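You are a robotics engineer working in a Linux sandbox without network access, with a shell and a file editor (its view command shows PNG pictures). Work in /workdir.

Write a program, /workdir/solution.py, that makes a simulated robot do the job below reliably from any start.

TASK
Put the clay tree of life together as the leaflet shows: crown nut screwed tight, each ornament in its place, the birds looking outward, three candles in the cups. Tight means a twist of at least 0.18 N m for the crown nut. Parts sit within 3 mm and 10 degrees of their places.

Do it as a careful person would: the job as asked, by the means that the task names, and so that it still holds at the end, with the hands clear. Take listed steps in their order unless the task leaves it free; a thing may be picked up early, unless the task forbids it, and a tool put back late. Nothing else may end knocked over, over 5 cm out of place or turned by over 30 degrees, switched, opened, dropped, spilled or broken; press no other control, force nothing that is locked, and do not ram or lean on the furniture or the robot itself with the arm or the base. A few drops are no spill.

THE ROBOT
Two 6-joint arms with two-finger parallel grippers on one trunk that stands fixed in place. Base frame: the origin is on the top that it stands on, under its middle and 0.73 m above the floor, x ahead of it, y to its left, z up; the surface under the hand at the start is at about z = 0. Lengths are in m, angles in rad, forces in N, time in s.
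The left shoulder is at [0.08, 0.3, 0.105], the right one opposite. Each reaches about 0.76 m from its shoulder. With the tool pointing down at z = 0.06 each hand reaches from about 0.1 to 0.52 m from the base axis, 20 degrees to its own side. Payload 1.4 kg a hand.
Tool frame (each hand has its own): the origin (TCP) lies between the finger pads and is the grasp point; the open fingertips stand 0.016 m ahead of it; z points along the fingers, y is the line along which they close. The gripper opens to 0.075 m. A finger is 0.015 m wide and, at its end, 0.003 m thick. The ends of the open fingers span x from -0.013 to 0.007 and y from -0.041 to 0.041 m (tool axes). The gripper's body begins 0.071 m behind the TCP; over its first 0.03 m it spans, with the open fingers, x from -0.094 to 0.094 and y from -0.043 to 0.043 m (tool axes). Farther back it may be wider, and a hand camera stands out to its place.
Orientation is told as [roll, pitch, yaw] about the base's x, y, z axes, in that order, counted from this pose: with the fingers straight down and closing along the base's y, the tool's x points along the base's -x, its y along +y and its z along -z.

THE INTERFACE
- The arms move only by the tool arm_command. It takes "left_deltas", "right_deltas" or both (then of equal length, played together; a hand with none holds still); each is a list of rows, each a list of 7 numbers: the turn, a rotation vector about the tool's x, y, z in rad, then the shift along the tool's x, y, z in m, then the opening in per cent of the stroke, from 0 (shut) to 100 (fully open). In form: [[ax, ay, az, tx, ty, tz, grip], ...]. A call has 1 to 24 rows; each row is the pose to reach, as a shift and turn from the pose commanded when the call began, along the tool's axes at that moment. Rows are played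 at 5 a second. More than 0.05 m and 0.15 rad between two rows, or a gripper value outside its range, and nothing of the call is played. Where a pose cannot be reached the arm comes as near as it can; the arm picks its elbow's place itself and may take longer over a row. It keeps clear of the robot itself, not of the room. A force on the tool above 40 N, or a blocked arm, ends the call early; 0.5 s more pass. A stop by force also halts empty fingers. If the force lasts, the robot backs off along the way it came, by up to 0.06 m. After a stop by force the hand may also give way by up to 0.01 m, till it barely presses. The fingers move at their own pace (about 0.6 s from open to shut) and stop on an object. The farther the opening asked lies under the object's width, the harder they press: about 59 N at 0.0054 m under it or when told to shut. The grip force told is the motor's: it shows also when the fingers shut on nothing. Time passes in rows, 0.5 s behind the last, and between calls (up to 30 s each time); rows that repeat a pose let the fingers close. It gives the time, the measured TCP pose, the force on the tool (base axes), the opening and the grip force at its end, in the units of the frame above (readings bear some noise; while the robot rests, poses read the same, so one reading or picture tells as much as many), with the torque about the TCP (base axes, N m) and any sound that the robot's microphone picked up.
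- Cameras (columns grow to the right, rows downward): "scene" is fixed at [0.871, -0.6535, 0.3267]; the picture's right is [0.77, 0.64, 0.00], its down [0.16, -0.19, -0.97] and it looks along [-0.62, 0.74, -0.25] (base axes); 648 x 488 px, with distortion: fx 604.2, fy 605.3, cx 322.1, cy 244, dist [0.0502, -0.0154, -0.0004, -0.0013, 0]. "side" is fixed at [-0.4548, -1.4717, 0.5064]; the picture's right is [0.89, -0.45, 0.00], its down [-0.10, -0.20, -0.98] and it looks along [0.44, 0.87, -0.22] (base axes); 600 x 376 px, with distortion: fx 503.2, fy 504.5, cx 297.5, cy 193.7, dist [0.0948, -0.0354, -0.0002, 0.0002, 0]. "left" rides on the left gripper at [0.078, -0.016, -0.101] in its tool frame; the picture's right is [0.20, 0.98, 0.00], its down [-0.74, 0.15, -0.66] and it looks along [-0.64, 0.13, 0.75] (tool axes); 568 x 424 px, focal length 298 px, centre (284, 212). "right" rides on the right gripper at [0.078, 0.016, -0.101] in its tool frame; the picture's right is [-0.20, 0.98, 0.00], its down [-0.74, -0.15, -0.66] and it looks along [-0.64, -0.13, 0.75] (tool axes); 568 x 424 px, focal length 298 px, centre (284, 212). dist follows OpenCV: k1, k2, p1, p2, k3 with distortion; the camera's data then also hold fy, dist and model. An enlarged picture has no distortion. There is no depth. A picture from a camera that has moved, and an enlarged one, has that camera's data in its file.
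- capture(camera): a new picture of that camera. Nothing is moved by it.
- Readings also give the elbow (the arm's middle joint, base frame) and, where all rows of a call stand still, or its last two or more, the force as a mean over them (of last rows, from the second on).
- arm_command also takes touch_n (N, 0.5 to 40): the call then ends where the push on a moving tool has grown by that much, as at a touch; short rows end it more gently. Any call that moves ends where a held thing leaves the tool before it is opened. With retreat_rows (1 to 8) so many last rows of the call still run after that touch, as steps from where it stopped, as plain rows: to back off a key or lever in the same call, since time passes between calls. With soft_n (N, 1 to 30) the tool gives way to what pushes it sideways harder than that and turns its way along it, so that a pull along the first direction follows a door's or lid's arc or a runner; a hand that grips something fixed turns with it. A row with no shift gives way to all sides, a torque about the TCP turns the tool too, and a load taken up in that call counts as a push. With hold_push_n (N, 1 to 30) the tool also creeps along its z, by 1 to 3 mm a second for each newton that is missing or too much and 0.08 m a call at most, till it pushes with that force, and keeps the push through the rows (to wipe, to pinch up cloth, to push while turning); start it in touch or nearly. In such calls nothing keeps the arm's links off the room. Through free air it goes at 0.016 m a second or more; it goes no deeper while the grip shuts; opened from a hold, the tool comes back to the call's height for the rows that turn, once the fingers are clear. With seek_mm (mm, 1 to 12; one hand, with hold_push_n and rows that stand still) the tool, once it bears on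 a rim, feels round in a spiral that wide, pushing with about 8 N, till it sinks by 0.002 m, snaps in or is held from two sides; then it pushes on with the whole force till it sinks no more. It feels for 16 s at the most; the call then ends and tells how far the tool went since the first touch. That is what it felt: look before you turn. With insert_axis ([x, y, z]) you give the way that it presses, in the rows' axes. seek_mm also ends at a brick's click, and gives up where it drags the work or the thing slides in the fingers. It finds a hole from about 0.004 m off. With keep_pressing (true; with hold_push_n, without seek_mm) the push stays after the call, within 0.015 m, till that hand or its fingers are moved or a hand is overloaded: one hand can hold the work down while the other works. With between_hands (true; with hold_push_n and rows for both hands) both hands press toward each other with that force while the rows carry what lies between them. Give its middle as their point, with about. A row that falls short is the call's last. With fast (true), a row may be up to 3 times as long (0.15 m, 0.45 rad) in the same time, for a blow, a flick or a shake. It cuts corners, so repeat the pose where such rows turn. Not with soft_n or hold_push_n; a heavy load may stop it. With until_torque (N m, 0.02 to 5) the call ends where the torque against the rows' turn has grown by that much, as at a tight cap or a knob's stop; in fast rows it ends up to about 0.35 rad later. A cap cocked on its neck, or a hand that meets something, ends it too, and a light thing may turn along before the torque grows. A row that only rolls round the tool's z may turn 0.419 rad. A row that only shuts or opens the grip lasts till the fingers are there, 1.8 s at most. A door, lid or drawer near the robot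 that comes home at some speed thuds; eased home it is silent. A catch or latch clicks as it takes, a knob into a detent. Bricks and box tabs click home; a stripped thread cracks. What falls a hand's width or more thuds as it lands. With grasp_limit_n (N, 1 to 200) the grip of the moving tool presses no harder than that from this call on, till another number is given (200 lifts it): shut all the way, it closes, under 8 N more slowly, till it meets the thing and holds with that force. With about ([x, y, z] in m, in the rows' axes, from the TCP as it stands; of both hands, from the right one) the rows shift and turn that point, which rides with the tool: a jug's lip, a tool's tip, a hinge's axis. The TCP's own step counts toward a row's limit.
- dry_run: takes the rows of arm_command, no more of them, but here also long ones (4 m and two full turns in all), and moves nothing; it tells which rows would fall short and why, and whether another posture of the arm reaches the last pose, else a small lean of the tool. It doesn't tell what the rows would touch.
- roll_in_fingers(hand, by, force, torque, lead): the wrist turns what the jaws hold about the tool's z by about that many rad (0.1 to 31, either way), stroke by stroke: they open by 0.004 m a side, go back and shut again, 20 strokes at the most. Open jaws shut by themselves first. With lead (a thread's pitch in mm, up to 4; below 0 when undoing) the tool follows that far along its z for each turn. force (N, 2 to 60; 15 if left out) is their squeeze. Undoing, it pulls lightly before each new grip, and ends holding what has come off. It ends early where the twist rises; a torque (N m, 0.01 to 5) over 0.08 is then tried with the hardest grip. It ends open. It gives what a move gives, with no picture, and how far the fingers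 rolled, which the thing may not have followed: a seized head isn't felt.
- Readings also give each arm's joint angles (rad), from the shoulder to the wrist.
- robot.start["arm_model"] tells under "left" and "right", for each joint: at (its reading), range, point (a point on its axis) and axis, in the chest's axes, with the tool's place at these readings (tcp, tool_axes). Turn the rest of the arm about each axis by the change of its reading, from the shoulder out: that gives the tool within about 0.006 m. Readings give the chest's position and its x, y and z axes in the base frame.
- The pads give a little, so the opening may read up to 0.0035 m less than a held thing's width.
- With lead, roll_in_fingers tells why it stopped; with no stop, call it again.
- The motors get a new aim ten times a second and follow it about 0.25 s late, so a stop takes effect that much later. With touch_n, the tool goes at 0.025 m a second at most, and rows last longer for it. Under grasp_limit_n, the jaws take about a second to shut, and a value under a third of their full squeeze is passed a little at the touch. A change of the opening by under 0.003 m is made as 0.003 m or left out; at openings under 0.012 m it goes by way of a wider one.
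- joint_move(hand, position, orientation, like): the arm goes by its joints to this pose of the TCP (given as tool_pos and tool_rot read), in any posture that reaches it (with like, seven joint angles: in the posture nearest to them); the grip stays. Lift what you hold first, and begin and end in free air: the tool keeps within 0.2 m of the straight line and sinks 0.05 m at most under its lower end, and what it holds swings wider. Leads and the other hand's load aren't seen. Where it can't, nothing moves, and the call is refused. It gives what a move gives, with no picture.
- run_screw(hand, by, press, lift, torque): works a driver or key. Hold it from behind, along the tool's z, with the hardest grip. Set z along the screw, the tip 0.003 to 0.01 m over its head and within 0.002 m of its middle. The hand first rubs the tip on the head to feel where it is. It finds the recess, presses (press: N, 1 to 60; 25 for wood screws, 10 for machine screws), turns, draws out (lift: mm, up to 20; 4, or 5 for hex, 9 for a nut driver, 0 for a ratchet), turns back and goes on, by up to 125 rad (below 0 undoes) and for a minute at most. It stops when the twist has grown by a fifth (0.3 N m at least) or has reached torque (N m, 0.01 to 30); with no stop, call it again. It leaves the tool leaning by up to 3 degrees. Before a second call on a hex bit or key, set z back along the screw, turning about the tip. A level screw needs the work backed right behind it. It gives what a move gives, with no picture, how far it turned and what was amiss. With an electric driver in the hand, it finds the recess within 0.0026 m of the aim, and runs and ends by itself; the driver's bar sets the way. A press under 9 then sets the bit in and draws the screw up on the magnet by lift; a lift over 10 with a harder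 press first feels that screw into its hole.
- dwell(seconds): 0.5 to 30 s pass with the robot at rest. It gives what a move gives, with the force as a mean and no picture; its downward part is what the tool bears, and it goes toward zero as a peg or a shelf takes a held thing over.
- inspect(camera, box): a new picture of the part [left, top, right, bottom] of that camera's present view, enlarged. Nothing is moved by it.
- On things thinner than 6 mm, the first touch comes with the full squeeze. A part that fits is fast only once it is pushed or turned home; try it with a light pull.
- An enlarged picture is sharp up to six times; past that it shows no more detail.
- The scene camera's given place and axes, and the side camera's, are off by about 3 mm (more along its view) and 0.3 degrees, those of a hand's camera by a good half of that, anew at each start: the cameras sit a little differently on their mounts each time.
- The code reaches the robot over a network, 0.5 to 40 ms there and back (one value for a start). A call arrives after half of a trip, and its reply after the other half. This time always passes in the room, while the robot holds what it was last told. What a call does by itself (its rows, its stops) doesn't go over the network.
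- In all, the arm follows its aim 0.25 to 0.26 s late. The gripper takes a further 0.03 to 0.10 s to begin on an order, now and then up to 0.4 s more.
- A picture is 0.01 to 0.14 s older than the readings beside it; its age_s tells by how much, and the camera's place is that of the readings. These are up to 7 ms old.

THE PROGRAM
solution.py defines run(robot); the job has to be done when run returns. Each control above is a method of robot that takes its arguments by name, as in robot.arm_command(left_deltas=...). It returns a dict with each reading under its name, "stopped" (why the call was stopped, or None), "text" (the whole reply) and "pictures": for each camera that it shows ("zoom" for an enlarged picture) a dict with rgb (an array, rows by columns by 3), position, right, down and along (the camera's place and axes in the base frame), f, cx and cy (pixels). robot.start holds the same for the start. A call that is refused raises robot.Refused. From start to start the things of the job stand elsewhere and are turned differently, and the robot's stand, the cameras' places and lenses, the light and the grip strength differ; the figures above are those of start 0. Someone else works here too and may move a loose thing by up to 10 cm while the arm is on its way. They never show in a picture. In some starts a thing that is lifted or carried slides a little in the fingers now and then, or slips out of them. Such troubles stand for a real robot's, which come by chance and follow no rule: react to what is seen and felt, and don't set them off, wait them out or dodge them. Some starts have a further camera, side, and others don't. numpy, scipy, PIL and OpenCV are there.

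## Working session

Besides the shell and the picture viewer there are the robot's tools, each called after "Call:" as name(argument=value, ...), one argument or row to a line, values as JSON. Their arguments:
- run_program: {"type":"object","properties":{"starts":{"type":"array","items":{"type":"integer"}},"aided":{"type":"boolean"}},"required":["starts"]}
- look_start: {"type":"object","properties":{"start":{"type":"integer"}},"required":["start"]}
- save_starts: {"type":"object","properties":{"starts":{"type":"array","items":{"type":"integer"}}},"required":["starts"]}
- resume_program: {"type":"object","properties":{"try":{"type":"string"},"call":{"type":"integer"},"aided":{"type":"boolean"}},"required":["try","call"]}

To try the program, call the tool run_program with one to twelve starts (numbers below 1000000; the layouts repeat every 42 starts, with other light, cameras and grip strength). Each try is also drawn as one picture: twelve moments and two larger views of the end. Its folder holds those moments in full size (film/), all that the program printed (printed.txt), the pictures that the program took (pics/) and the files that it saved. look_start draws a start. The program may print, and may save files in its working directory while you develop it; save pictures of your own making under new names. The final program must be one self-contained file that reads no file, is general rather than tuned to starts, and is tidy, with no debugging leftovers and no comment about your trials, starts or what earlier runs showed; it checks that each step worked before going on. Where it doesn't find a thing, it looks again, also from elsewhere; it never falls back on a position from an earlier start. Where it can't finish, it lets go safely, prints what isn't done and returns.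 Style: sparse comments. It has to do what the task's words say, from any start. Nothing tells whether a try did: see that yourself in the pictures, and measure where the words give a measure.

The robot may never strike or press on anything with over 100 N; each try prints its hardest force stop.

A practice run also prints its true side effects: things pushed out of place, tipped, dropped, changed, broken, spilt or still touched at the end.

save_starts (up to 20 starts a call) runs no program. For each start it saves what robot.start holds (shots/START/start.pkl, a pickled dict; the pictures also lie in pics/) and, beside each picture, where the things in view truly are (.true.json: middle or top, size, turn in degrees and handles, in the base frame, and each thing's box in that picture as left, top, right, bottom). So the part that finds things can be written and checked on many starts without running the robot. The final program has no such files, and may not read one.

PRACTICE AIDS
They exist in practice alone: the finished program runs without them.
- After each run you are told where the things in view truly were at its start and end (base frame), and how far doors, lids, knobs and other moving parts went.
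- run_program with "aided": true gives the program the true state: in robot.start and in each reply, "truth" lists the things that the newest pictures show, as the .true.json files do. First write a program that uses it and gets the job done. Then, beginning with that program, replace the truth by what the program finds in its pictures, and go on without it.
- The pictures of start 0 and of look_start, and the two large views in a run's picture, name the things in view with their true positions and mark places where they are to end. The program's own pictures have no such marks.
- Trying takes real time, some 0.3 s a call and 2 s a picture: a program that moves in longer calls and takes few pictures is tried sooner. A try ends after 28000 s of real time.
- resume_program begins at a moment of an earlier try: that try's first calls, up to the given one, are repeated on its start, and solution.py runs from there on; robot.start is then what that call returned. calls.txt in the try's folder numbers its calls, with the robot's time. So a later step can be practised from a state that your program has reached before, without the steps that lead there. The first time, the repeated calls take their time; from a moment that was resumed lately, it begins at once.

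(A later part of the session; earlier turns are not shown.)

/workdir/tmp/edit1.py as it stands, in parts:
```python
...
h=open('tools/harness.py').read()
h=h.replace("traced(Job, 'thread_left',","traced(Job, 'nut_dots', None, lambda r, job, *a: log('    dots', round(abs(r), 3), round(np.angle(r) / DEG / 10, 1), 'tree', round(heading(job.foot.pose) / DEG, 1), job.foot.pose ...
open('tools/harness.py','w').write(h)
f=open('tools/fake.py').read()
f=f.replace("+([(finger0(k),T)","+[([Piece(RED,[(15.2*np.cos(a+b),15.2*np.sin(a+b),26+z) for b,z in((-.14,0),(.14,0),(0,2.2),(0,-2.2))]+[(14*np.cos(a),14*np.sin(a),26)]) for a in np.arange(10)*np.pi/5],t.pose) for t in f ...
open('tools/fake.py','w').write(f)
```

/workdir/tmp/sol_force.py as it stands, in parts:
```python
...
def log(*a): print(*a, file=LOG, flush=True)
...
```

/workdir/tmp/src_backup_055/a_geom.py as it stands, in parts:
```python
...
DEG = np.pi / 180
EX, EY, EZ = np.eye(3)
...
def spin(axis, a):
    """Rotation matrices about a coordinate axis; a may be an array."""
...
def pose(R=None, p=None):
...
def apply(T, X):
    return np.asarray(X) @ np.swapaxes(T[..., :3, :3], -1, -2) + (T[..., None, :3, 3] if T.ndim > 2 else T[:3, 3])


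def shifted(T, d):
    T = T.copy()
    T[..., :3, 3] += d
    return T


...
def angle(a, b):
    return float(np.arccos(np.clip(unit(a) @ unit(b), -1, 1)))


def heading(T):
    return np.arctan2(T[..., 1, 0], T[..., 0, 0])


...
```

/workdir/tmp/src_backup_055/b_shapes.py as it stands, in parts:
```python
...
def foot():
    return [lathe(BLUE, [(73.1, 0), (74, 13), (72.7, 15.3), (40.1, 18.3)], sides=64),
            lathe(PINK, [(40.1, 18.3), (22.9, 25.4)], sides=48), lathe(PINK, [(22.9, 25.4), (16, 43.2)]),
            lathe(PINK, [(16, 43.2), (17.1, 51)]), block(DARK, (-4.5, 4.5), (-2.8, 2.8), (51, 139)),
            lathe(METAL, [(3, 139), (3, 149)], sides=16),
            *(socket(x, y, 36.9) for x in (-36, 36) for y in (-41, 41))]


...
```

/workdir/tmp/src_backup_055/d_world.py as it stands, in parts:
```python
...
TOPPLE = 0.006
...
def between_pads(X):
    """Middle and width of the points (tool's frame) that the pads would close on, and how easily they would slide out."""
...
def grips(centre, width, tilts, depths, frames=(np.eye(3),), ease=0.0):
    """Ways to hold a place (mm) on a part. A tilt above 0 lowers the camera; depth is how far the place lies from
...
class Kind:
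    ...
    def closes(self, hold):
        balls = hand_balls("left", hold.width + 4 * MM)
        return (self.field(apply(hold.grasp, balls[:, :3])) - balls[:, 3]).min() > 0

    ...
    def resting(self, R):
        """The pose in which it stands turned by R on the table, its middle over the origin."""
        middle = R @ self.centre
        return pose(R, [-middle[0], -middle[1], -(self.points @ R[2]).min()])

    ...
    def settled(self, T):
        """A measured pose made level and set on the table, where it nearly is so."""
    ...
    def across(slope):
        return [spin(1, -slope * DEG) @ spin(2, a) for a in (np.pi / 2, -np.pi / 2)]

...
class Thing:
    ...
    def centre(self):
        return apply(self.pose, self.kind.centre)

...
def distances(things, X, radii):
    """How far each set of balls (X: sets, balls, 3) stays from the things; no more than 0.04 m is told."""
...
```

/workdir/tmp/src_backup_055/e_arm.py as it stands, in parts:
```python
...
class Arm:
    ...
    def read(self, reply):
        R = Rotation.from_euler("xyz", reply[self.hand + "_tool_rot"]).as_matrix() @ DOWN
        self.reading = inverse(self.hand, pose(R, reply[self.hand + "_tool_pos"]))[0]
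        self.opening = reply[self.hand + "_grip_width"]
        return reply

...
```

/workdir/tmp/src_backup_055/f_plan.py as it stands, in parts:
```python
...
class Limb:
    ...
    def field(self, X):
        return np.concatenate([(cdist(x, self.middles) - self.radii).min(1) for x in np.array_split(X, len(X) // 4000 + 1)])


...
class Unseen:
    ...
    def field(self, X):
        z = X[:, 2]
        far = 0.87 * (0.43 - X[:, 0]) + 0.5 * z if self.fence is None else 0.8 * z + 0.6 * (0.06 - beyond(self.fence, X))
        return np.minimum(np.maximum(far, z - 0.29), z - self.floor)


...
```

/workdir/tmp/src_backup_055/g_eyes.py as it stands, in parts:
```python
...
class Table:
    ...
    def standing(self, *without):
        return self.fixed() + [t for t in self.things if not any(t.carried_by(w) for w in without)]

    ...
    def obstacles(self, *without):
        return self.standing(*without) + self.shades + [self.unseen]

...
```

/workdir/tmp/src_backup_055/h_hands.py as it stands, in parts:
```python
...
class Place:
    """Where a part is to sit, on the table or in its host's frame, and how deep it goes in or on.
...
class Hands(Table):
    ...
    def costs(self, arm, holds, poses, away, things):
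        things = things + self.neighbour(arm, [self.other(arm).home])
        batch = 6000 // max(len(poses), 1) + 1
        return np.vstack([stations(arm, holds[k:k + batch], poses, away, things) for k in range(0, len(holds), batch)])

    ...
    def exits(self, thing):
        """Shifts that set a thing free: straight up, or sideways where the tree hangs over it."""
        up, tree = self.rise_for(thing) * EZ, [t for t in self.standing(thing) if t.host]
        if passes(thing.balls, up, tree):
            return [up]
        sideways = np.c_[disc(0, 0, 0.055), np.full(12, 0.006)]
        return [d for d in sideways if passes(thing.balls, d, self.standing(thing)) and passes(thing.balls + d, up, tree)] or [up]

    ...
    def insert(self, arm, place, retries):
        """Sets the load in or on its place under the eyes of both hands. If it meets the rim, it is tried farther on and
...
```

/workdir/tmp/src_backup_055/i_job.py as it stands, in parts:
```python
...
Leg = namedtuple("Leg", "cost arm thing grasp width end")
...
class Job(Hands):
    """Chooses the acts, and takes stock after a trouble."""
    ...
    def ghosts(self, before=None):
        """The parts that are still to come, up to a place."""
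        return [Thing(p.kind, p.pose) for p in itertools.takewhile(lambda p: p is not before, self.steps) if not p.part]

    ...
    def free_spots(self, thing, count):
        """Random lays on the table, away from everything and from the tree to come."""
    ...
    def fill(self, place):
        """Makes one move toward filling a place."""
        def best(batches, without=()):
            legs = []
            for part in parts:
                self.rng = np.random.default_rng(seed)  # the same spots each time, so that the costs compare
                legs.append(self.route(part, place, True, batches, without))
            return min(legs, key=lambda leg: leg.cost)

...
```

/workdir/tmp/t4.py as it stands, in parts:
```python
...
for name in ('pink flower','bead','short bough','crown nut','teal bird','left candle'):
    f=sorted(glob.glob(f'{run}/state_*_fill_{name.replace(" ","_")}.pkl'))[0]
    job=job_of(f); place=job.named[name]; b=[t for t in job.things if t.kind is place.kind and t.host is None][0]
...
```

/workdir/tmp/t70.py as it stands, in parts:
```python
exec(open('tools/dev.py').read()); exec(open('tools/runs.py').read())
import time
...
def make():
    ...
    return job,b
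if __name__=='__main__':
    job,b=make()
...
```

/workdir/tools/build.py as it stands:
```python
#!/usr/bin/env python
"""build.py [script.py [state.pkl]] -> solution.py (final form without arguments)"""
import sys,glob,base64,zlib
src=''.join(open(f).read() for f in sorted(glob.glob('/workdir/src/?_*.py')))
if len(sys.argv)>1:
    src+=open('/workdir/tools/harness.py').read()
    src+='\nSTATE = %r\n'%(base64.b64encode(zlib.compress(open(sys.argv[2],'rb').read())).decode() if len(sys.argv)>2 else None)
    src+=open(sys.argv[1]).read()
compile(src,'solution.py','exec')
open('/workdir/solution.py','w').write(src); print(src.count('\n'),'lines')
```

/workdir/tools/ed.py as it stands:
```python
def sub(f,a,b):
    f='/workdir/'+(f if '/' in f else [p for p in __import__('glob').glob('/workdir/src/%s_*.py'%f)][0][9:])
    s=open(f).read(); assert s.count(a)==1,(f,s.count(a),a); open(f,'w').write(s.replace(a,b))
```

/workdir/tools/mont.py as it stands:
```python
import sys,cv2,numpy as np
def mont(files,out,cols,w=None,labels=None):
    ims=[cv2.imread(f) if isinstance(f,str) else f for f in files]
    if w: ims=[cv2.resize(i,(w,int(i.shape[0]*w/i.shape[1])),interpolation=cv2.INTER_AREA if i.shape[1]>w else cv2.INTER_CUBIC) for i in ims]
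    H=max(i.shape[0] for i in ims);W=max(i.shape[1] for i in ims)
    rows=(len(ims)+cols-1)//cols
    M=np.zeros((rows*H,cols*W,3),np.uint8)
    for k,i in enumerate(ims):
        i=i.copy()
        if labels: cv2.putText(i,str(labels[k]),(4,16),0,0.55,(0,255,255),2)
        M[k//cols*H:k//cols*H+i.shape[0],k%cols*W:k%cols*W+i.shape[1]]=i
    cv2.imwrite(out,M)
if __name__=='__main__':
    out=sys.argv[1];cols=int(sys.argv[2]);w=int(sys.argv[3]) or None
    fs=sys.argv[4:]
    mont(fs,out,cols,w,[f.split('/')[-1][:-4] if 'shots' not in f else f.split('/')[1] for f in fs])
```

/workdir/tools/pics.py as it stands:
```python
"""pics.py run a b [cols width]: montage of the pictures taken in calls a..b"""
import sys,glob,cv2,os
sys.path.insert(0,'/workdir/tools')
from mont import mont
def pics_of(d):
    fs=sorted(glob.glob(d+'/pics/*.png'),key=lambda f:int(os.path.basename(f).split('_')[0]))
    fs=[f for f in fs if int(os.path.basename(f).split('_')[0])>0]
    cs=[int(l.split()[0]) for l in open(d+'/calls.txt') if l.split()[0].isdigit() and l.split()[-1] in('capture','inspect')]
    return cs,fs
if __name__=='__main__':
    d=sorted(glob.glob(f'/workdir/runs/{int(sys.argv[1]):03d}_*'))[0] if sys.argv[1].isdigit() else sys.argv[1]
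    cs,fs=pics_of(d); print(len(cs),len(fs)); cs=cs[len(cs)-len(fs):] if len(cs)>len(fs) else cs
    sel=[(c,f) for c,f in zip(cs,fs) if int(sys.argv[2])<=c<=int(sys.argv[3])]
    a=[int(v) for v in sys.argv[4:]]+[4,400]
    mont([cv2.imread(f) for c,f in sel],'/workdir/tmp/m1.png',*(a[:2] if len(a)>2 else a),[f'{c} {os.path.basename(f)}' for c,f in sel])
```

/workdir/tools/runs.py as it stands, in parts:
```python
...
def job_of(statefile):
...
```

View /workdir/tmp/m.png

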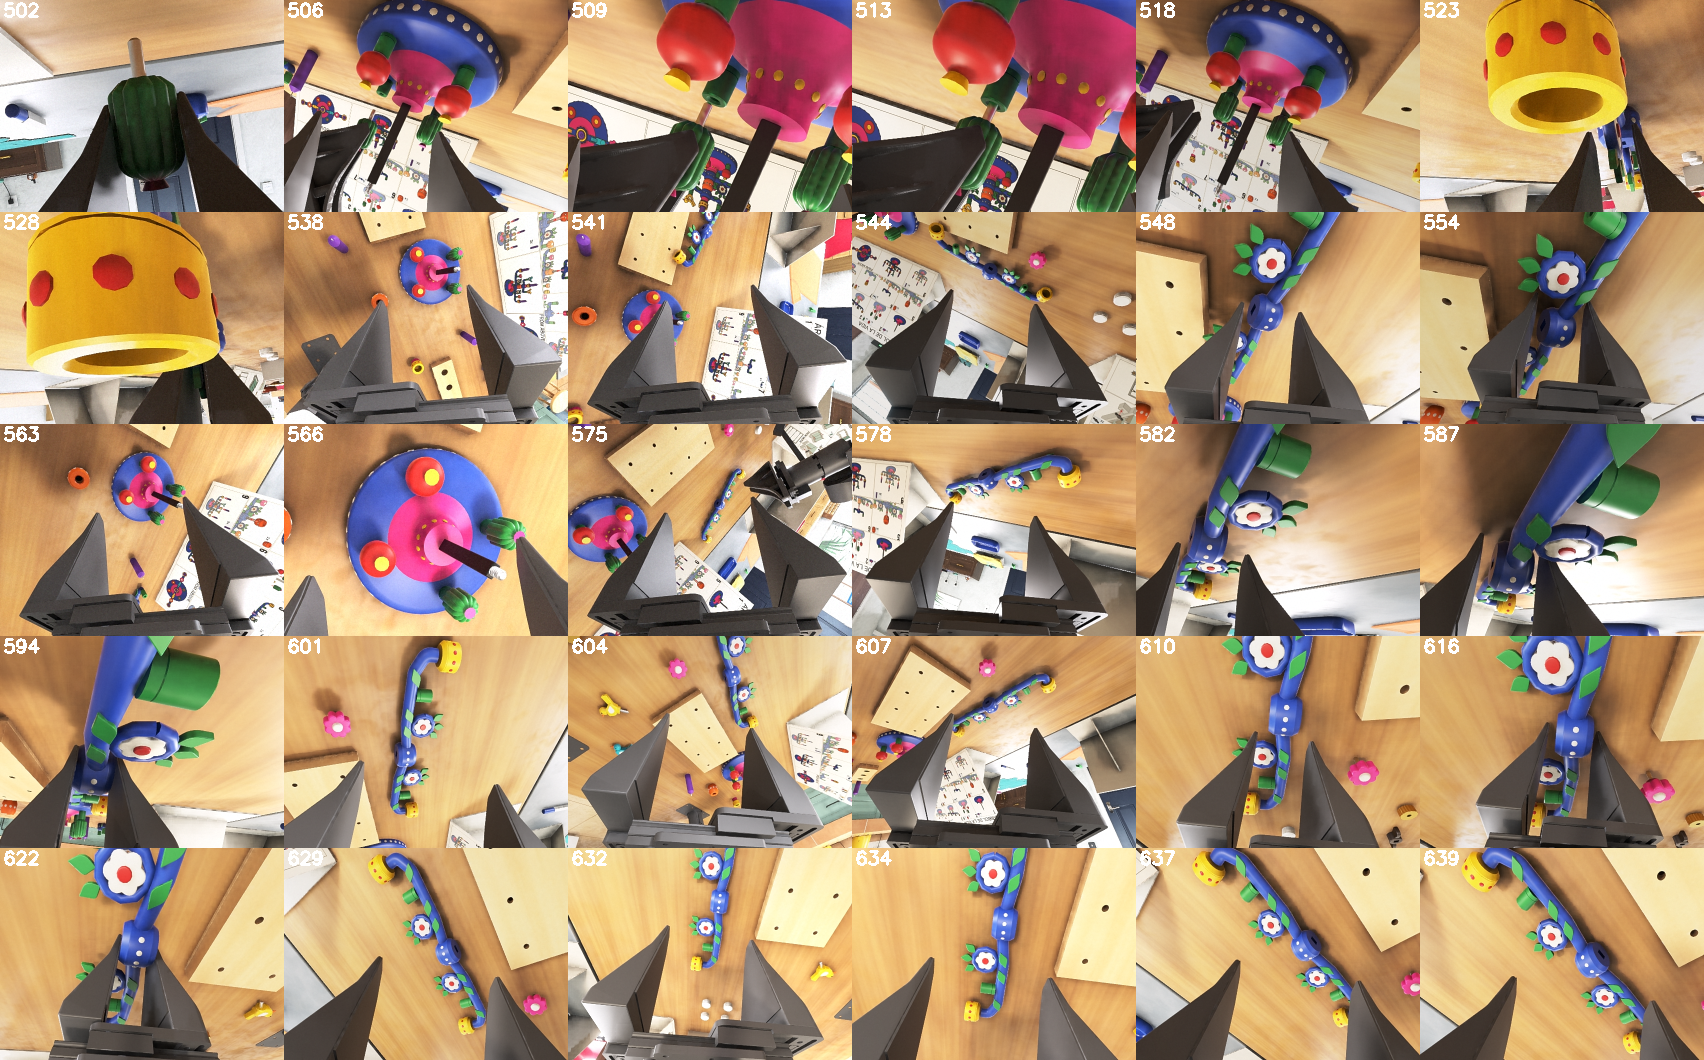

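```bash
cd /workdir && sed -n '/^def slab/,/^def long_bough/p' src/b_shapes.py | head -90; sed -n '/^def short_bough/,/^def bead/p' src/b_shapes.py; grep -n "bear" runs/054_start2530/log.txt | sed -n '1,60p' | awk 'NR%6==0' | cut -c1-160; sed -n '267,300p' runs/054_start2530/log.txt | cut -c1-160
```

```text
def slab(colour, outline, y0, y1):
    return Piece(colour, [(x, y, z) for x, z in outline for y in (y0, y1)])


def block(colour, xs, ys, zs):
    return Piece(colour, list(itertools.product(xs, ys, zs)))


def rod(colour, a, b, r, end=None, sides=16):
    """A round bar between two points of the xz plane, of radius r, or from r to end."""
    a, b = np.array([a[0], 0, a[1]], float), np.array([b[0], 0, b[1]], float)
    t = np.arange(sides)[:, None] * 2 * np.pi / sides
    ring = np.cos(t) * EY + np.sin(t) * np.cross(EY, unit(b - a))
    return Piece(colour, np.vstack([a + r * ring, b + (r if end is None else end) * ring]))


def bevelled(colour, outline, half, bevel):
    outline = np.array(outline, float)
    inner = outline - bevel * unit(outline - outline.mean(0))
    layers = ((outline, half - bevel), (0.7 * outline + 0.3 * inner, half - 0.3 * bevel), (inner, half))
    return Piece(colour, [(x, s * y, z) for ring, y in layers for x, z in ring for s in (-1, 1)])


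def lobes(colour, count, profile, width):
    """Ribs round the z axis; the profile gives their crests."""
    top = max(r for r, _ in profile)
    t = np.radians([-80, -50, -25, 0, 25, 50, 80])
    lobe = [((top - width + width * np.cos(a)) * r / top, width * np.sin(a) * r / top, z) for r, z in profile for a in t]
    lobe = np.array(lobe + [(0, 0, profile[0][1]), (0, 0, profile[-1][1])])
    return [Piece(colour, lobe @ spin(2, 2 * np.pi * k / count).T) for k in range(count)]


def disc(x, z, r, sides=12):
    return [(x + r * np.cos(a), z + r * np.sin(a)) for a in np.arange(sides) * 2 * np.pi / sides]


def leaf(x, z, slope, length, width):
    along, across = np.array([np.cos(slope), np.sin(slope)]), np.array([-np.sin(slope), np.cos(slope)])
    rim = ((-1, 0), (-0.25, 0.95), (0.15, 0.95), (1, 0), (0.15, -0.95), (-0.25, -0.95))
    return [(x, z) + along * length * s + across * width * t for s, t in rim]


def pin():
    return lathe(METAL, [(1.7, 0), (2.5, 0.9), (2.5, 15)], sides=16)


def socket(x, y, top):
    return lathe(GREEN, [(7.35, top - 19.5), (7.35, top)], x, y)


def foot():
    return [lathe(BLUE, [(73.1, 0), (74, 13), (72.7, 15.3), (40.1, 18.3)], sides=64),
            lathe(PINK, [(40.1, 18.3), (22.9, 25.4)], sides=48), lathe(PINK, [(22.9, 25.4), (16, 43.2)]),
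            lathe(PINK, [(16, 43.2), (17.1, 51)]), block(DARK, (-4.5, 4.5), (-2.8, 2.8), (51, 139)),
            lathe(METAL, [(3, 139), (3, 149)], sides=16),
            *(socket(x, y, 36.9) for x in (-36, 36) for y in (-41, 41))]


def bough(path, leaves, extras):
    half = [rod(BLUE, a, b, 6.8) for a, b in zip(path, path[1:])] + extras
    half += [slab(GREEN, leaf(x, z, -26 * DEG, 10.8, 4.8), s * 5.5, s * 7.8) for x, z in leaves for s in (-1, 1)]
    hub = [lathe(BLUE, [(14.8, 0), (17.85, 5), (17.85, 21.1), (14.8, 26)]), block(METAL, (-5.4, 5.4), (-3.6, 3.6), (25, 26.05))]
    return hub + half + [Piece(p.colour, p.points * [-1, 1, 1] / MM) for p in half]


def long_bough():
def short_bough():
    return bough([(10, 14), (36.5, 8.8), (49.6, 10.5), (52, 16), (52, 22)], [(34.2, 9.6)], [socket(52, 0, 41.5)])


def pomegranate():
    return [pin(), lathe(RED, [(6.2, 14.9), (12.7, 19), (14, 21.6), (14, 31.8), (12.4, 34.8), (4, 40)]),
            lathe(YELLOW, [(3.9, 40), (5.65, 44.1)], sides=12)]


def cactus():
    return [pin(), *lobes(GREEN, 12, [(8.4, 15.2), (12.5, 19.3), (12.5, 43.5), (10.55, 47.25), (4.1, 51)], 2.5),
            lathe(PINK, [(3.45, 51), (5.05, 54.2)], sides=10)]


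def flower(colour):
    return [pin(), lathe(colour, [(7, 15.3), (7, 21)]),
            *lobes(colour, 8, [(13.1, 21), (15.3, 22.5), (15.3, 30.9), (14.2, 32)], 4.35),
            lathe(GREY, [(5.9, 32), (5.1, 34.1), (2.5, 35.4)], sides=16)]


def bird(colour):
    body = [(-8, 19.8), (7.3, 19), (11.8, 21.5), (14.25, 26.5), (15, 29.5), (11.6, 35.6), (4.2, 37.1), (-9.8, 34.9), (-11.9, 31.8)]
    wing = [(-9.3, 31.1), (1.8, 33.1), (5.7, 30.7), (7.1, 28.6), (6.4, 25.9), (2.4, 23), (-0.9, 23.3)]
    return [pin(), lathe(colour, [(7, 15), (7, 20)]), bevelled(colour, body, 7, 3),
            bevelled(colour, [(-9.8, 26.4), (-7.2, 34.1), (-19.25, 45.9), (-24.55, 39)], 4.2, 1),
            lathe(colour, [(5.5, 34.7), (6.95, 36.6), (6.95, 43.15), (5.5, 45.4), (1.5, 47.4)], 10, sides=20),
            rod(ORANGE, (16, 41), (24.1, 41), 2.85, 0.3, sides=10), slab(GREY, wing, -7.2, 7.2)]


def candle():
    return [lathe(PURPLE, [(8.5, 0), (9, 0.5), (9, 61.8), (2.8, 68)])]


def bead():
151:    bear 10.3 off [-1.3 -0.5 -0.4] tilt 0.0 F [-0.1, -0.8, 0.5] w 27.0
187:    bear 17.3 off [-0.5 -0.3  0.6] tilt 0.2 F [0.8, -1.7, -0.6] w 26.6
221:    bear 17.3 off [ 0.6  0.1 -0.7] tilt 0.1 F [0.8, 0.2, -0.3] w 24.1
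255:    bear 17.3 off [ 1.9 -0.  -1. ] tilt 0.3 F [-1.3, 1.6, -0.3] w 23.8
297:    bear 100.5 off [ 0.   0.  -0.3] tilt 0.1 F [1.4, -1.0, 1.0] w 6.1
332:    bear 17.3 off [-0.5 -0.6 -0.1] tilt 0.1 F [1.4, 0.0, -0.2] w 29.5
389:    bear 18.8 off [-0.6 -1.4 -1.9] tilt 0.6 F [0.8, 1.3, 0.8] w 29.5
423:    bear 76.2 off [ 0.4 -0.2  0.3] tilt 0.2 F [1.1, -0.1, -0.2] w 31.3
454:    bear 40.3 off [-1.  -1.5 -2.1] tilt 0.4 F [2.4, 1.7, -0.1] w 32.8
487:    bear 8.5 off [-2.  -0.7 -1. ] tilt 0.3 F [-1.0, -0.6, 0.3] w 29.2
  carry long bough [568.9 285.7  31.4] tilt 0 left cost 1.82 w 7.0 in part 30 on table 30 -> long bough [344.3   0.8  50.5] [call 320 t 463 real 612]
       locate long bough 1 0.73 deg [ 0.2  0.1 -0.1] mm [-1.1 -1.3  1.3] d140 c323
       locate long bough 2 0.68 deg [-0.3  0.1 -0.3] mm [-0.2 -2.  -0.2] d141 c325
       locate long bough 2 0.66 deg [ 0.3 -0.1  0.5] mm [-0.   1.9  0.5] d142 c328
    pinch 7.0 -> 6.1 55.1
    bear 25.0 off [-3.4  0.1 -5.1] tilt 1.0 F [2.0, -0.2, -1.5] w 6.1
       fit_load long bough 1 0.8 deg [-0.   0.1  0.4] mm [-0.4  0.4 -0.5] d143 c331
       fit_load long bough 1 0.81 deg [0.  0.1 0.4] mm [-0.3  0.4 -0.4] d144 c331
    insert [call 331 t 481 real 628]
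    post 2 [-166.9 -139.7   31.7] own [-59.1 160.2 101.6] [call 333 t 490 real 643]
       follow_host foot 2 0.8 deg [-0.   0.   0.6] mm [-1.  -0.8 -0.1]  c335
       anchored foot 1 0.76 deg [0.  0.1 0.1] mm [-0.7 -1.1  0.2]  c335
       anchored foot 1 0.74 deg [ 0.  0. -0.] mm [-0.7  0.1 -0.7]  c335
       fit_load long bough 2 0.64 deg [-0.3 -0.1 -0. ] mm [1.3 1.6 0.4] d145 c335
    bear 102.0 off [-0.7  0.6 -2.1] tilt 0.3 F [1.8, -2.1, -1.1] w 6.1
       anchored foot 1 0.0 deg [ 0. -0. -0.] mm [0. 0. 0.] d147 c338
       anchored foot 1 0.69 deg [-0. -0. -0.] mm [-0.9 -0.2 -1. ]  c338
       follow_host foot 2 0.71 deg [-0.  -0.   0.3] mm [-1.2 -1.3 -0.1]  c340
       anchored foot 1 0.0 deg [0. 0. 0.] mm [0. 0. 0.] d148 c342
       anchored foot 1 0.65 deg [-0. -0. -0.] mm [-0.7 -0.1 -0.2]  c342
       fit_load long bough 1 0.65 deg [ 0.   0.6 -0.1] mm [-0.5 -0.2 -1.9] d149 c342
       fit_load long bough 1 0.65 deg [ 0.2  0.2 -0. ] mm [-0.3 -0.1 -1.8] d150 c342
    bear 102.0 off [ 1.  -1.2  1. ] tilt 0.1 F [-0.1, 0.0, -2.6] w 6.1
       anchored foot 1 0.0 deg [0. 0. 0.] mm [0. 0. 0.] d151 c345
       anchored foot 1 0.65 deg [-0. -0. -0.] mm [-0.7  0.   0.3]  c345
       follow_host foot 2 0.75 deg [-0.  -0.   0.8] mm [-0.  -0.4  0.1]  c347
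       anchored foot 1 0.0 deg [ 0. -0. -0.] mm [0. 0. 0.] d152 c349
       anchored foot 1 0.71 deg [-0. -0. -0.] mm [-1.  -0.2 -1.3]  c349
       fit_load long bough 1 0.68 deg [-0.2  0.3 -0.3] mm [-1.1 -0.4  0.7] d153 c349
       fit_load long bough 1 0.68 deg [-0.2  0.2 -0.1] mm [-0.4  0.   0.7] d154 c349
    bear 100.5 off [ 0.   0.  -0.3] tilt 0.1 F [1.4, -1.0, 1.0] w 6.1
    descend [call 353 t 499 real 663]
    bear 93.5 off [-0.4 -0.4 -0.1] tilt 0.1 F [1.6, -0.7, -0.5] w 6.1
       anchored foot 1 0.0 deg [0. 0. 0.] mm [0. 0. 0.] d155 c356
```

```bash
cd /workdir && cat > tmp/t71.py <<'EOF'
exec(open('tmp/t70.py').read().split("if __name__")[0])
job,b=make(); k=b.kind
fr=[spin(2,np.pi/2),spin(2,-np.pi/2)]
for c,w in (((48,0,31),36.2),((90,0,27),14.7),((135,0,45),30.1)):
  for f in fr[:1]:
    for d in (4,8,11):
        hs=grips(c,w,range(-105,106,15),(d,),[f])
        print(c,d,[t for t,h in zip(range(-105,106,15),hs) if k.closes(h)])
        print('     ',[(t,round(r[1]*1e3,1),round(r[0]*1e3,1),round(r[2],1)) for t,h in zip(range(-105,106,15),hs) for r in [between_pads(apply(inv(h.grasp),k.field.skin)[np.abs(apply(inv(h.grasp),k.field.skin)[:,1])<w/2e3+0.007])] if abs(t) in (30,45,60,90)])
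EOF
python tmp/t71.py 2>&1 | sed 's/np.float64//g'
```

```text
(48, 0, 31) 4 [-60, -45, -30, -15, 0, 15, 45, 60, 75, 90, 105]
      [(-90, 0.0, 0.0, inf), (-60, (36.0), (0.1), (3.3)), (-45, (36.0), (0.1), (3.3)), (-30, 0.0, 0.0, inf), (30, 0.0, 0.0, inf), (45, 0.0, 0.0, inf), (60, (36.0), (0.1), (0.9)), (90, (36.0), (0.1), (3.3))]
(48, 0, 31) 8 [-75, -60, -45, -30, -15, 0, 15, 30, 45, 60, 75, 90, 105]
      [(-90, 0.0, 0.0, inf), (-60, (36.0), (0.1), (3.3)), (-45, (36.0), (0.1), (3.3)), (-30, (36.0), (0.1), (3.4)), (30, (36.0), (0.1), (0.9)), (45, (36.0), (0.1), (0.9)), (60, (36.0), (0.1), (1.1)), (90, (36.0), (0.1), (3.3))]
(48, 0, 31) 11 [-90, -75, -60, -45, -30, -15, 0, 15, 30, 45, 60, 75, 90, 105]
      [(-90, (36.0), (0.1), (3.3)), (-60, (36.0), (0.1), (3.3)), (-45, (36.0), (0.1), (3.3)), (-30, (36.0), (0.1), (3.4)), (30, (36.0), (0.1), (0.9)), (45, (36.0), (0.1), (0.9)), (60, (36.0), (0.1), (1.7)), (90, (36.0), (0.1), (3.3))]
(90, 0, 27) 4 [-60, -45, -30, -15, 0, 15, 30, 45, 60, 75, 90, 105]
      [(-90, 0.0, 0.0, inf), (-60, (15.0), (0.1), (0.6)), (-45, (15.0), (0.1), (0.6)), (-30, (15.0), (0.1), (0.5)), (30, 0.0, 0.0, inf), (45, 0.0, 0.0, inf), (60, (15.0), (0.1), (0.6)), (90, (15.0), (0.1), (0.7))]
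(90, 0, 27) 8 [-90, -75, -60, -45, -30, -15, 0, 15, 30, 45, 60, 75, 90, 105]
      [(-90, 0.0, 0.0, inf), (-60, (15.0), (0.1), (0.6)), (-45, (15.0), (0.1), (0.6)), (-30, (15.0), (0.1), (0.6)), (30, (15.0), (0.1), (0.6)), (45, (15.0), (0.1), (0.6)), (60, (15.0), (0.1), (0.6)), (90, (15.0), (0.1), (0.7))]
(90, 0, 27) 11 [-90, -75, -60, -45, -30, -15, 0, 15, 30, 45, 60, 75, 90, 105]
      [(-90, (15.0), (0.1), (0.6)), (-60, (15.0), (0.1), (0.7)), (-45, (15.0), (0.1), (0.7)), (-30, (15.0), (0.1), (0.7)), (30, (15.0), (0.1), (0.7)), (45, (15.0), (0.1), (0.7)), (60, (15.0), (0.1), (0.7)), (90, (15.0), (0.1), (0.7))]
(135, 0, 45) 4 [-105, -90, -75, -60, -45, -30, -15, 0, 15, 30, 45, 60, 75, 90, 105]
      [(-90, (30.0), (0.1), (0.4)), (-60, (30.0), (0.1), (0.4)), (-45, (30.0), (0.1), (0.4)), (-30, (30.0), (0.1), (0.4)), (30, (30.0), (0.1), (0.4)), (45, (30.0), (0.1), (0.4)), (60, (30.0), (0.1), (0.4)), (90, (30.0), (0.1), (0.4))]
(135, 0, 45) 8 [-105, -90, -75, -60, -45, -30, -15, 0, 15, 30, 45, 60, 75, 90, 105]
      [(-90, (30.0), (0.1), (0.4)), (-60, (30.0), (0.1), (0.4)), (-45, (30.0), (0.1), (0.4)), (-30, (30.0), (0.1), (0.4)), (30, (30.0), (0.1), (0.4)), (45, (30.0), (0.1), (0.4)), (60, (30.0), (0.1), (0.4)), (90, (30.0), (0.1), (0.4))]
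(135, 0, 45) 11 [-105, -90, -75, -60, -45, -30, -15, 0, 15, 30, 45, 60, 75, 90, 105]
      [(-90, (30.0), (0.1), (0.4)), (-60, (30.0), (0.1), (0.4)), (-45, (30.0), (0.1), (0.4)), (-30, (30.0), (0.1), (0.4)), (30, (30.0), (0.1), (0.4)), (45, (30.0), (0.1), (0.4)), (60, (30.0), (0.1), (0.4)), (90, (30.0), (0.1), (0.4))]
```

```bash
cd /workdir && cat > tmp/e53.py <<'EOF'
import sys; sys.path.insert(0,'tools')
from ed import sub
sub('d','''    halfway lays serve to right it by stages when it is upside down."""

    def __init__(self, name, shape, colour=None, cell=1.0, copies=1, holds=(), rests=(0,), leans=(), rolls=(0,), pinned=False, squeeze=25):
''','''    halfway lays serve to right it by stages when it is upside down. Spares are holds that serve only to stand it up."""

    def __init__(self, name, shape, colour=None, cell=1.0, copies=1, holds=(), spares=(), rests=(0,), leans=(), rolls=(0,),
                 pinned=False, squeeze=25):
''')
sub('d','''        self.holds = [h for h in holds if self.closes(h)]
''','''        self.holds, self.spares = list(filter(self.closes, holds)), list(filter(self.closes, spares))
''')
sub('d','''        skin, found = apply(T, self.field.skin), []
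''','''        skin, found = apply(T, self.field.skin), list(self.spares)
''')
sub('d','''grips((-48, 0, 31), 7, steep, (4,), ease=0.4)),
''','''grips((-48, 0, 31), 7, steep, (4,), ease=0.4),
             spares=grips((48, 0, 31), 36.2, slanted, (8,), across(0)) + grips((90, 0, 27), 14.7, slanted, (8,), across(0), 0.5)),
''')
sub('d','''    flat = [s * t for s in (-1, 1) for t in (50, 60, 70, 80, 90, 100)]
''','''    flat, slanted = ([s * t for s in (-1, 1) for t in range(least, least + 51, 10)] for least in (50, 20))
''')
EOF
python tmp/e53.py; python tmp/t70.py | tail -60 | grep -a "left\|right"
cat > tmp/t72.py <<'EOF'
exec(open('tools/dev.py').read()); exec(open('tools/runs.py').read())
import time, multiprocessing as mp
def tiltof(G): return round(angle(G[:3, 2], -EZ) / DEG)
class Done(Exception): pass
def one(a):
    f,name,seed=a; job=job_of(f); rng=np.random.default_rng(seed); out=[]
    b=[t for t in job.things if t.kind.name==name][0]; place=job.named[name]; c0=b.centre.copy()
    for k in range(3000):
        at=c0+(job.foot.centre-c0)*rng.uniform(0,0.6)+rng.normal(size=3)*0.02
        T=pose(spin(2,rng.uniform(0,7)),[at[0],at[1],0])@b.kind.resting(spin(0,(92 if name[0]=='l' else 90)*DEG))
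        if distances(job.standing(b),apply(T,b.kind.balls)[None],0.0)[0]>0.003: break
    else: return f,'no room'
    b.pose=T; out.append('at %s %d'%((b.centre[:2]*1e3).round(),heading(T)/DEG))
    def carry(leg):
        out.append('%s %s c%.1f w%d p%d t%d -> %s %d'%(leg.thing.kind.name,leg.arm.hand[0],leg.cost,leg.width*1e3,tiltof(leg.grasp),tiltof(leg.thing.pose@leg.grasp),leg.end.name[:4],angle(leg.end.pose[:3,2],EZ)/DEG))
        if leg.end is place: raise Done
        leg.thing.pose=leg.thing.kind.settled(leg.end.pose); leg.thing.host=None
        for p in job.steps[1:]:
            if p.part is leg.thing: p.part=None
    job.carry=carry; job.rake=lambda t: False
    for k in range(8):
        try: job.fill(place)
        except Done: return f.split('/')[1],'OK',out
        except Trouble as e: out.append(str(e)); job.things+=[b]*(b not in job.things); job.failures+=1
    return f.split('/')[1],'FAIL',out
if __name__=='__main__':
    name=sys.argv[1]; fs=[sorted(glob.glob(d+'/state_*_fill_'+name.replace(' ','_')+'.pkl')) for d in sorted(glob.glob('runs/04[6-9]_*')+glob.glob('runs/054_*'))]
    fs=[f[-1] for f in fs if f][-int(sys.argv[2]):]
    with mp.Pool(os.cpu_count()) as p:
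        for r in p.imap(one,[(f,name,k) for k,f in enumerate(fs)]): print(r[0],r[1],' | '.join(r[2]) if len(r)>2 else '',flush=True)
EOF
nproc; OMP_NUM_THREADS=1 timeout 400 python tmp/t72.py "long bough" 16
```

```text
25.180952350497982 left 0.026000000000000002 93 15 [-17.52  -1.55  11.92] free spot [446.69  50.1   18.58] [ 0.96  0.28 -0.03] 1.5292561054229736
2
049_start1379 FAIL at [491. 256.] -113 | long bough l c24.1 w36 p60 t32 -> free 92 | long bough l c23.9 w36 p60 t32 -> free 92 | long bough l c21.8 w36 p60 t32 -> free 92 | long bough l c23.7 w36 p60 t32 -> free 92 | long bough l c24.2 w36 p60 t32 -> free 92 | long bough l c23.7 w36 p70 t22 -> free 92 | long bough l c25.7 w26 p92 t0 -> free 92 | long bough l c26.3 w28 p92 t0 -> free 92
049_start1422 FAIL at [479. 288.] -114 | long bough l c25.0 w36 p70 t22 -> free 92 | long bough l c26.5 w36 p60 t32 -> free 92 | long bough l c25.3 w36 p60 t32 -> free 92 | long bough l c23.2 w36 p60 t32 -> free 92 | long bough l c23.9 w36 p70 t22 -> free 92 | long bough l c28.0 w14 p70 t22 -> free 92 | long bough l c25.6 w14 p60 t32 -> free 92 | long bough l c26.1 w14 p60 t32 -> free 92
049_start1465 FAIL at [ 208. -261.] -119 | long bough l c21.8 w36 p60 t32 -> free 92 | long bough r c27.3 w26 p90 t15 -> free 92 | long bough l c25.0 w28 p86 t45 -> free 92 | long bough l c22.2 w14 p60 t32 -> free 92 | long bough l c20.9 w36 p60 t32 -> free 92 | long bough r c26.3 w28 p92 t0 -> free 92 | long bough r c25.6 w36 p60 t32 -> free 92 | long bough r c26.1 w36 p60 t32 -> free 92
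049_start1509 FAIL at [385. 213.] 45 | long bough l c25.8 w26 p92 t15 -> free 92 | long bough l c23.1 w36 p70 t22 -> free 92 | long bough l c22.2 w36 p70 t22 -> free 92 | long bough l c21.4 w36 p70 t22 -> free 92 | long bough l c22.4 w36 p70 t22 -> free 92 | long bough l c24.7 w36 p70 t22 -> free 92 | long bough l c24.5 w36 p70 t22 -> free 92 | long bough l c23.4 w36 p70 t22 -> free 92
049_start1553 FAIL at [461. 219.] 95 | long bough l c27.4 w26 p91 t15 -> free 92 | long bough r c22.4 w28 p95 t30 -> free 92 | long bough l c22.2 w28 p90 t15 -> free 92 | long bough l c22.7 w28 p90 t15 -> free 92 | long bough l c26.0 w26 p92 t15 -> free 92 | long bough l c21.3 w36 p60 t32 -> free 92 | long bough l c22.9 w36 p60 t32 -> free 92 | long bough l c21.0 w36 p60 t32 -> free 92
```

```bash
cd /workdir && cat > tmp/t73.py <<'EOF'
exec(open('tmp/t70.py').read().split("if __name__")[0])
job,b=make(); k=b.kind; place=job.named['long bough']
things=job.obstacles(b); later=things+job.ghosts(place)
hs=k.spares
print('exits',job.exits(b))
spots,rests,laid=job.free_spots(b,200); up=spots[:,2,2]>0.9; print(len(spots),up.sum(),spots[up][:20,:2,3].T*1e3, laid[up][:20])
poses=(spots[up][:,None]@k.copies).reshape(-1,4,4)
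for arm in job.arms:
    take=job.costs(arm,hs,b.pose@k.copies,0.025*EZ,things).min(1)
    free=job.costs(arm,hs,b.pose@k.copies,0.025*EZ,[]).min(1)
    there=job.costs(arm,hs,poses,0.025*EZ,later).min(1)
    there0=job.costs(arm,hs,poses,0.025*EZ,[]).min(1)
    for h,a,f,t,t0 in zip(hs,take,free,there,there0):
        if np.isfinite(f): print(arm.hand,round(h.width*1e3),tiltof(h.grasp),'cam z %.1f'%h.grasp[2,0],'take %.1f (%.1f) there %.1f (%.1f) awk %.1f'%(a,f,t,t0,h.awkward))
ways,extra=place.ways()
print([job.costs(arm,k.holds,ways,place.rise*EZ,later).min() for arm in job.arms])
EOF
python tmp/t73.py
```

```text
exits [array([0.  , 0.  , 0.03])]
33 29 [[ 450.79  478.96  458.16  469.46  450.02  204.87  302.11  348.19  467.68  473.93  478.59  434.67  415.91  442.5   354.25  370.41  460.05  464.13  453.33  423.92]
 [ 161.08  -47.24    4.08 -355.65 -359.46   54.58 -311.77 -297.81 -258.7    67.73   56.39 -217.81 -268.55 -205.07 -286.09 -297.13  188.09 -169.76   41.03 -240.75]] [0.   1.29 1.6  2.28 2.71 2.84 2.76 3.18 2.99 2.63 2.79 2.8  3.39 2.89 3.71 3.86 3.02 3.05 3.09 3.32]
[np.float64(0.5694426359610572), np.float64(0.6290286582045795)]
```

```bash
cd /workdir && cat > tmp/e54.py <<'EOF'
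import sys; sys.path.insert(0,'tools')
from ed import sub
sub('d','''halfway lays serve to right it by stages when it is upside down. Spares are holds that serve only to stand it up."""''',
'''halfway lays serve to right it by stages. Spares are holds that are used only when it has fallen over."""''')
sub('d','''if max(rest % 180 for rest in rests) < tilt < 180]
''','''if max(rest % 180 for rest in rests) < tilt < 180]
        self.halfway += [(self.resting(spin(0, tilt * DEG)), self.rests[0], 0.5) for tilt in (-17, 17) * 2 if spares]
''')
sub('d','''    flat, slanted = ([s * t for s in (-1, 1) for t in range(least, least + 51, 10)] for least in (50, 20))
''','''    flat, slanted = ([s * t for s in (-1, 1) for t in tilts] for tilts in (range(50, 101, 10), (45, 52, 60, 70)))
''')
sub('i','''        put[:, len(kind.holds):] = np.inf
''','''        put[:, len(kind.holds + kind.spares):] = np.inf
''')
EOF
python tmp/e54.py; OMP_NUM_THREADS=1 timeout 300 python tmp/t72.py "long bough" 16
```

```text
049_start1379 OK at [491. 256.] -113 | long bough l c3.1 w36 p60 t32 -> long 0
049_start1422 OK at [479. 288.] -114 | long bough l c8.3 w36 p60 t32 -> free 17 | long bough l c1.5 w7 p30 t34 -> long 0
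049_start1465 OK at [ 208. -261.] -119 | long bough r c2.4 w36 p60 t32 -> long 0
049_start1509 OK at [385. 213.] 45 | long bough l c16.8 w26 p92 t15 -> free 92 | long bough l c4.1 w14 p60 t32 -> long 0
049_start1553 OK at [461. 219.] 95 | long bough l c18.7 w26 p91 t15 -> free 92 | long bough l c4.5 w36 p52 t40 -> long 0
049_start1582 OK at [366. 187.] 21 | long bough l c26.3 w28 p94 t15 -> free 92 | long bough l c7.6 w36 p45 t47 -> free 17 | long bough l c3.1 w7 p30 t34 -> long 0
049_start1601 OK at [502.  12.] -89 | long bough r c5.7 w14 p52 t40 -> long 0
049_start1638 OK at [415. 136.] 36 | long bough r c6.4 w36 p70 t22 -> long 0
054_start2216 OK at [445. 192.] -33 | long bough l c7.1 w36 p52 t40 -> free 17 | long bough l c2.8 w7 p40 t43 -> long 0
054_start2259 OK at [416. 203.] 78 | long bough l c14.3 w26 p93 t15 -> free 92 | long bough r c3.8 w36 p52 t40 -> long 0
054_start2306 OK at [452.  89.] 103 | long bough l c16.2 w26 p92 t0 -> free 92 | long bough l c4.1 w14 p60 t32 -> long 0
054_start2486 OK at [478. 228.] 87 | long bough l c29.6 w26 p91 t15 -> free 92 | bead l c3.2 w34 p20 t20 -> free 0 | candle l c2.7 w18 p10 t10 -> free 0 | candle r c2.7 w18 p10 t10 -> free 0 | long bough l c9.4 w36 p45 t47 -> free 17 | long bough l c1.6 w7 p30 t34 -> long 0
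054_start2530 OK at [552. 263.] 38 | long bough l c36.7 w28 p94 t15 -> free 92 | the long bough cannot be reached | the long bough cannot be reached | long bough l c17.8 w26 p92 t30 -> free 92 | long bough l c4.6 w14 p52 t40 -> long 0
054_start2573 OK at [436. -66.] -76 | candle r c2.5 w18 p20 t20 -> free 0 | long bough r c2.3 w14 p45 t47 -> long 0
054_start2617 OK at [423. -59.] -91 | long bough r c2.8 w36 p60 t32 -> long 0
054_start2660 OK at [479. 203.] 51 | the long bough cannot be reached | the long bough cannot be reached | long bough l c20.7 w28 p94 t15 -> free 92 | long bough r c6.2 w14 p70 t22 -> long 0
```

```bash
cd /workdir && OMP_NUM_THREADS=1 timeout 200 python tmp/t72.py "short bough" 12; sed -n '/^class Arm/,$p' src/e_arm.py | grep -n "def \|\"\"\"" | cut -c1-170; sed -n '/def travel/,/def park/p' src/g_eyes.py
```

```text
049_start1509 OK at [ 358. -105.] -67 | short bough r c9.3 w16 p45 t45 -> free 0 | short bough r c1.7 w33 p30 t30 -> shor 0
049_start1553 OK at [ 389. -108.] 125 | short bough r c10.3 w28 p91 t15 -> free 59 | short bough l c3.0 w14 p40 t39 -> shor 0
049_start1582 OK at [178. -46.] -119 | short bough r c4.3 w14 p60 t30 -> shor 0
049_start1601 OK at [ 403. -349.] -64 | short bough r c11.0 w28 p90 t0 -> free 59 | short bough r c3.3 w14 p60 t0 -> shor 0
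049_start1638 OK at [ 451. -224.] -141 | short bough r c11.6 w28 p86 t30 -> free 59 | short bough r c4.2 w14 p60 t0 -> shor 0
054_start2259 OK at [ 401. -140.] 40 | candle r c2.9 w18 p10 t10 -> free 0 | short bough r c5.0 w14 p60 t30 -> shor 0
054_start2306 OK at [ 418. -357.] -89 | short bough r c10.5 w26 p90 t15 -> free 59 | short bough r c3.4 w14 p60 t0 -> shor 0
054_start2486 OK at [ 436. -124.] 120 | short bough r c9.9 w26 p90 t15 -> free 59 | short bough l c2.9 w14 p20 t47 -> shor 0
054_start2530 OK at [ 450. -276.] -11 | short bough r c3.9 w14 p60 t30 -> shor 0
054_start2573 OK at [ 389. -197.] -72 | short bough r c4.0 w14 p60 t30 -> shor 0
054_start2617 OK at [ 381. -359.] -154 | short bough r c10.9 w28 p89 t15 -> free 59 | short bough r c3.3 w14 p60 t0 -> shor 0
054_start2660 OK at [387. -51.] -110 | short bough r c10.8 w28 p91 t15 -> free 59 | short bough r c3.4 w14 p60 t0 -> shor 0
2:    """One arm, moved and read in true joints and poses. After a stop it is adrift: its command is only roughly known."""
4:    def __init__(self, robot, hand):
19:    def assume(self, flaws):
24:    def read(self, reply):
30:    def hidden(self, q):
34:    def q(self):
38:    def tool(self):
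41:    def forward(self, q):
44:    def solve(self, T):
49:    def balls(self, q, opening):
50:        """Middles and radii of the balls that fill links and hand, with a margin for all but the fingers."""
56:    def fingers(self, tool=None):
60:    def look(self, around=None, margin=0.0):
61:        """A picture, enlarged on the given points if there are any."""
75:    def camera(self, reading):
78:    def has_in_view(self, cameras, X):
79:        """Which points each camera pose shows from near by, clear of the open hand and of the picture's edges."""
84:    def jump(self, q):
85:        """Goes to a posture by the robot's own path, which also sets the command anew."""
94:    def send(self, aims, **options):
95:        """Plays commanded tool poses; tells whether they ran to their end."""
112:    def follow(self, postures, pace=1.0, rest=1, free=True, **options):
113:        """Goes through postures, ahead of the joints' friction. Only a move that ends in free air shows the sag."""
138:    def line(self, T, pace=0.5, about=None, **options):
139:        """Goes straight to a tool pose; about is a point of the tool that is to move straight."""
146:    def settle(self, T, tolerance, about=None, tries=3, **options):
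155:    def jaws(self, opening, squeeze=None, rows=1):
160:def calibrate(arm, foot, movable):
161:    """Finds the arm's flaws from its sightings (joint readings, the foot's pose in the camera's frame, weights, and where
163:    worst of the sightings' misses, in standard deviations."""
170:    def placed(x):
173:    def misses(y):
    def travel(self, arm, q, may_clear=True):
        """Moves an arm to a posture; the other arm goes home first if it is in the way and may be sent."""
        opening = arm.opening if arm.load else arm.grip
        if may_clear and distances(self.neighbour(arm, margin=0.05), *arm.balls(np.linspace(arm.q, q, 8), opening)).min() < 0.02:
            self.park(self.other(arm))
        path = find_path(arm, q, opening, self.standing(arm.load) + self.neighbour(arm), self.shades + [self.unseen], self.rng)
        if path is not None:
            arm.trail = np.vstack([arm.q, path])
            self.follow_up(arm, arm.follow(path, rest=2))
        elif may_clear:
            self.park(self.other(arm), False)
            self.travel(arm, q, False)
        else:
            raise NoWay("no free way for the arm")

    def park(self, arm, may_clear=True):
```

```bash
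cd /workdir && cat > tmp/topple.py <<'EOF'

def plan_topple(job, name):
    thing = [t for t in job.things if t.kind.name == name][0]; kind = thing.kind; best = (np.inf,); things = job.obstacles(thing)
    for arm in job.arms:
        holds = kind.holds + kind.spares
        take = job.costs(arm, holds, thing.pose @ kind.copies, 0.025 * EZ, things) + np.array([h.awkward for h in holds])[:, None]
        for s in (-55, 55, -70, 70, -85, 85)[2 * (name[0] == 's'):]:
            for dx, dy, yaw in [(0, 0, 0), (-0.03, 0, 0), (0, 0.03, 0), (0, -0.03, 0), (0, 0, 0.4), (0, 0, -0.4), (-0.03, 0, 1.2)]:
                base = pose(spin(2, heading(thing.pose) + yaw), [thing.centre[0] + dx, thing.centre[1] + dy, 0])
                lean = base @ shifted(kind.resting(spin(0, s * DEG)), 0.006 * EZ)
                if distances(job.standing(thing), apply(lean, kind.balls)[None], 0.0)[0] < 0.012: continue
                total = take + job.costs(arm, holds, lean @ kind.copies, 0.025 * EZ, things).min(1)[:, None]
                g, c = np.unravel_index(np.argmin(total), total.shape)
                if total[g, c] < best[0]: best = (total[g, c], arm, thing, kind.copies[c] @ holds[g].grasp, holds[g].width, Place('free spot', kind, lean))
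    return Leg(*best) if len(best) > 1 else None
_fill0 = Job.fill; TOPPLED = Counter()
def fill(job, place):
    if place.name == 'crown nut':
        job.reviewed = True; return
    if 'bough' in place.name and not TOPPLED[place.name]:
        TOPPLED[place.name] += 1; leg = plan_topple(job, place.name); log('  !! TOPPLE', place.name, leg and round(leg.cost, 1))
        if leg: return job.carry(leg)
    return _fill0(job, place)
Job.fill = fill
EOF
cat > tmp/t74.py <<'EOF'
exec(open('tools/dev.py').read()); exec(open('tools/runs.py').read())
exec(open('tmp/topple.py').read().split('_fill0')[0])
for d in sorted(glob.glob('runs/054_*')):
    out=[]
    for name in ('long bough','short bough'):
        job=job_of(sorted(glob.glob(d+'/state_*_fill_'+name.replace(' ','_')+'.pkl'))[0]); leg=plan_topple(job,name)
        out.append(leg and (round(leg.cost,1),round(leg.width*1e3),round(angle(leg.end.pose[:3,2],EZ)/DEG)))
    print(d,int(d[-4:])%42,out,flush=True)
EOF
python tmp/t74.py | sed 's/np.float64//g'; python tools/build.py tmp/topple.py
```

```text
2764 linesTraceback (most recent call last):
  File "/workdir/tmp/t74.py", line 6, in <module>
    job=job_of(sorted(glob.glob(d+'/state_*_fill_'+name.replace(' ','_')+'.pkl'))[0]); leg=plan_topple(job,name)
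               ~~~~~~~~~~~~~~~~~~~~~~~~~~~~~~~~~~~~~~~~~~~~~~~~~~~~~~~~~~~~~~~~~~^^^
IndexError: list index out of range
```

```bash
cd /workdir && sed -i "s/sorted(glob.glob('runs\/054_\*'))/sorted(glob.glob('runs\/054_*'))[1:]/" tmp/t74.py && python tmp/t74.py | sed 's/np.float64//g'
```

```text
runs/054_start2259 33 [((1.6), 7, 55), ((3.6), 15, 70)]
runs/054_start2306 38 [((1.3), 7, 55), ((3.8), 15, 70)]
runs/054_start2486 8 [((1.7), 7, 55), ((3.7), 15, 70)]
runs/054_start2530 10 [((2.3), 7, 55), ((4.2), 15, 70)]
runs/054_start2573 11 [((2.6), 7, 55), ((4.0), 15, 70)]
runs/054_start2617 13 [((1.2), 7, 55), ((5.2), 15, 70)]
runs/054_start2660 14 [((1.7), 7, 55), ((3.4), 15, 70)]
```

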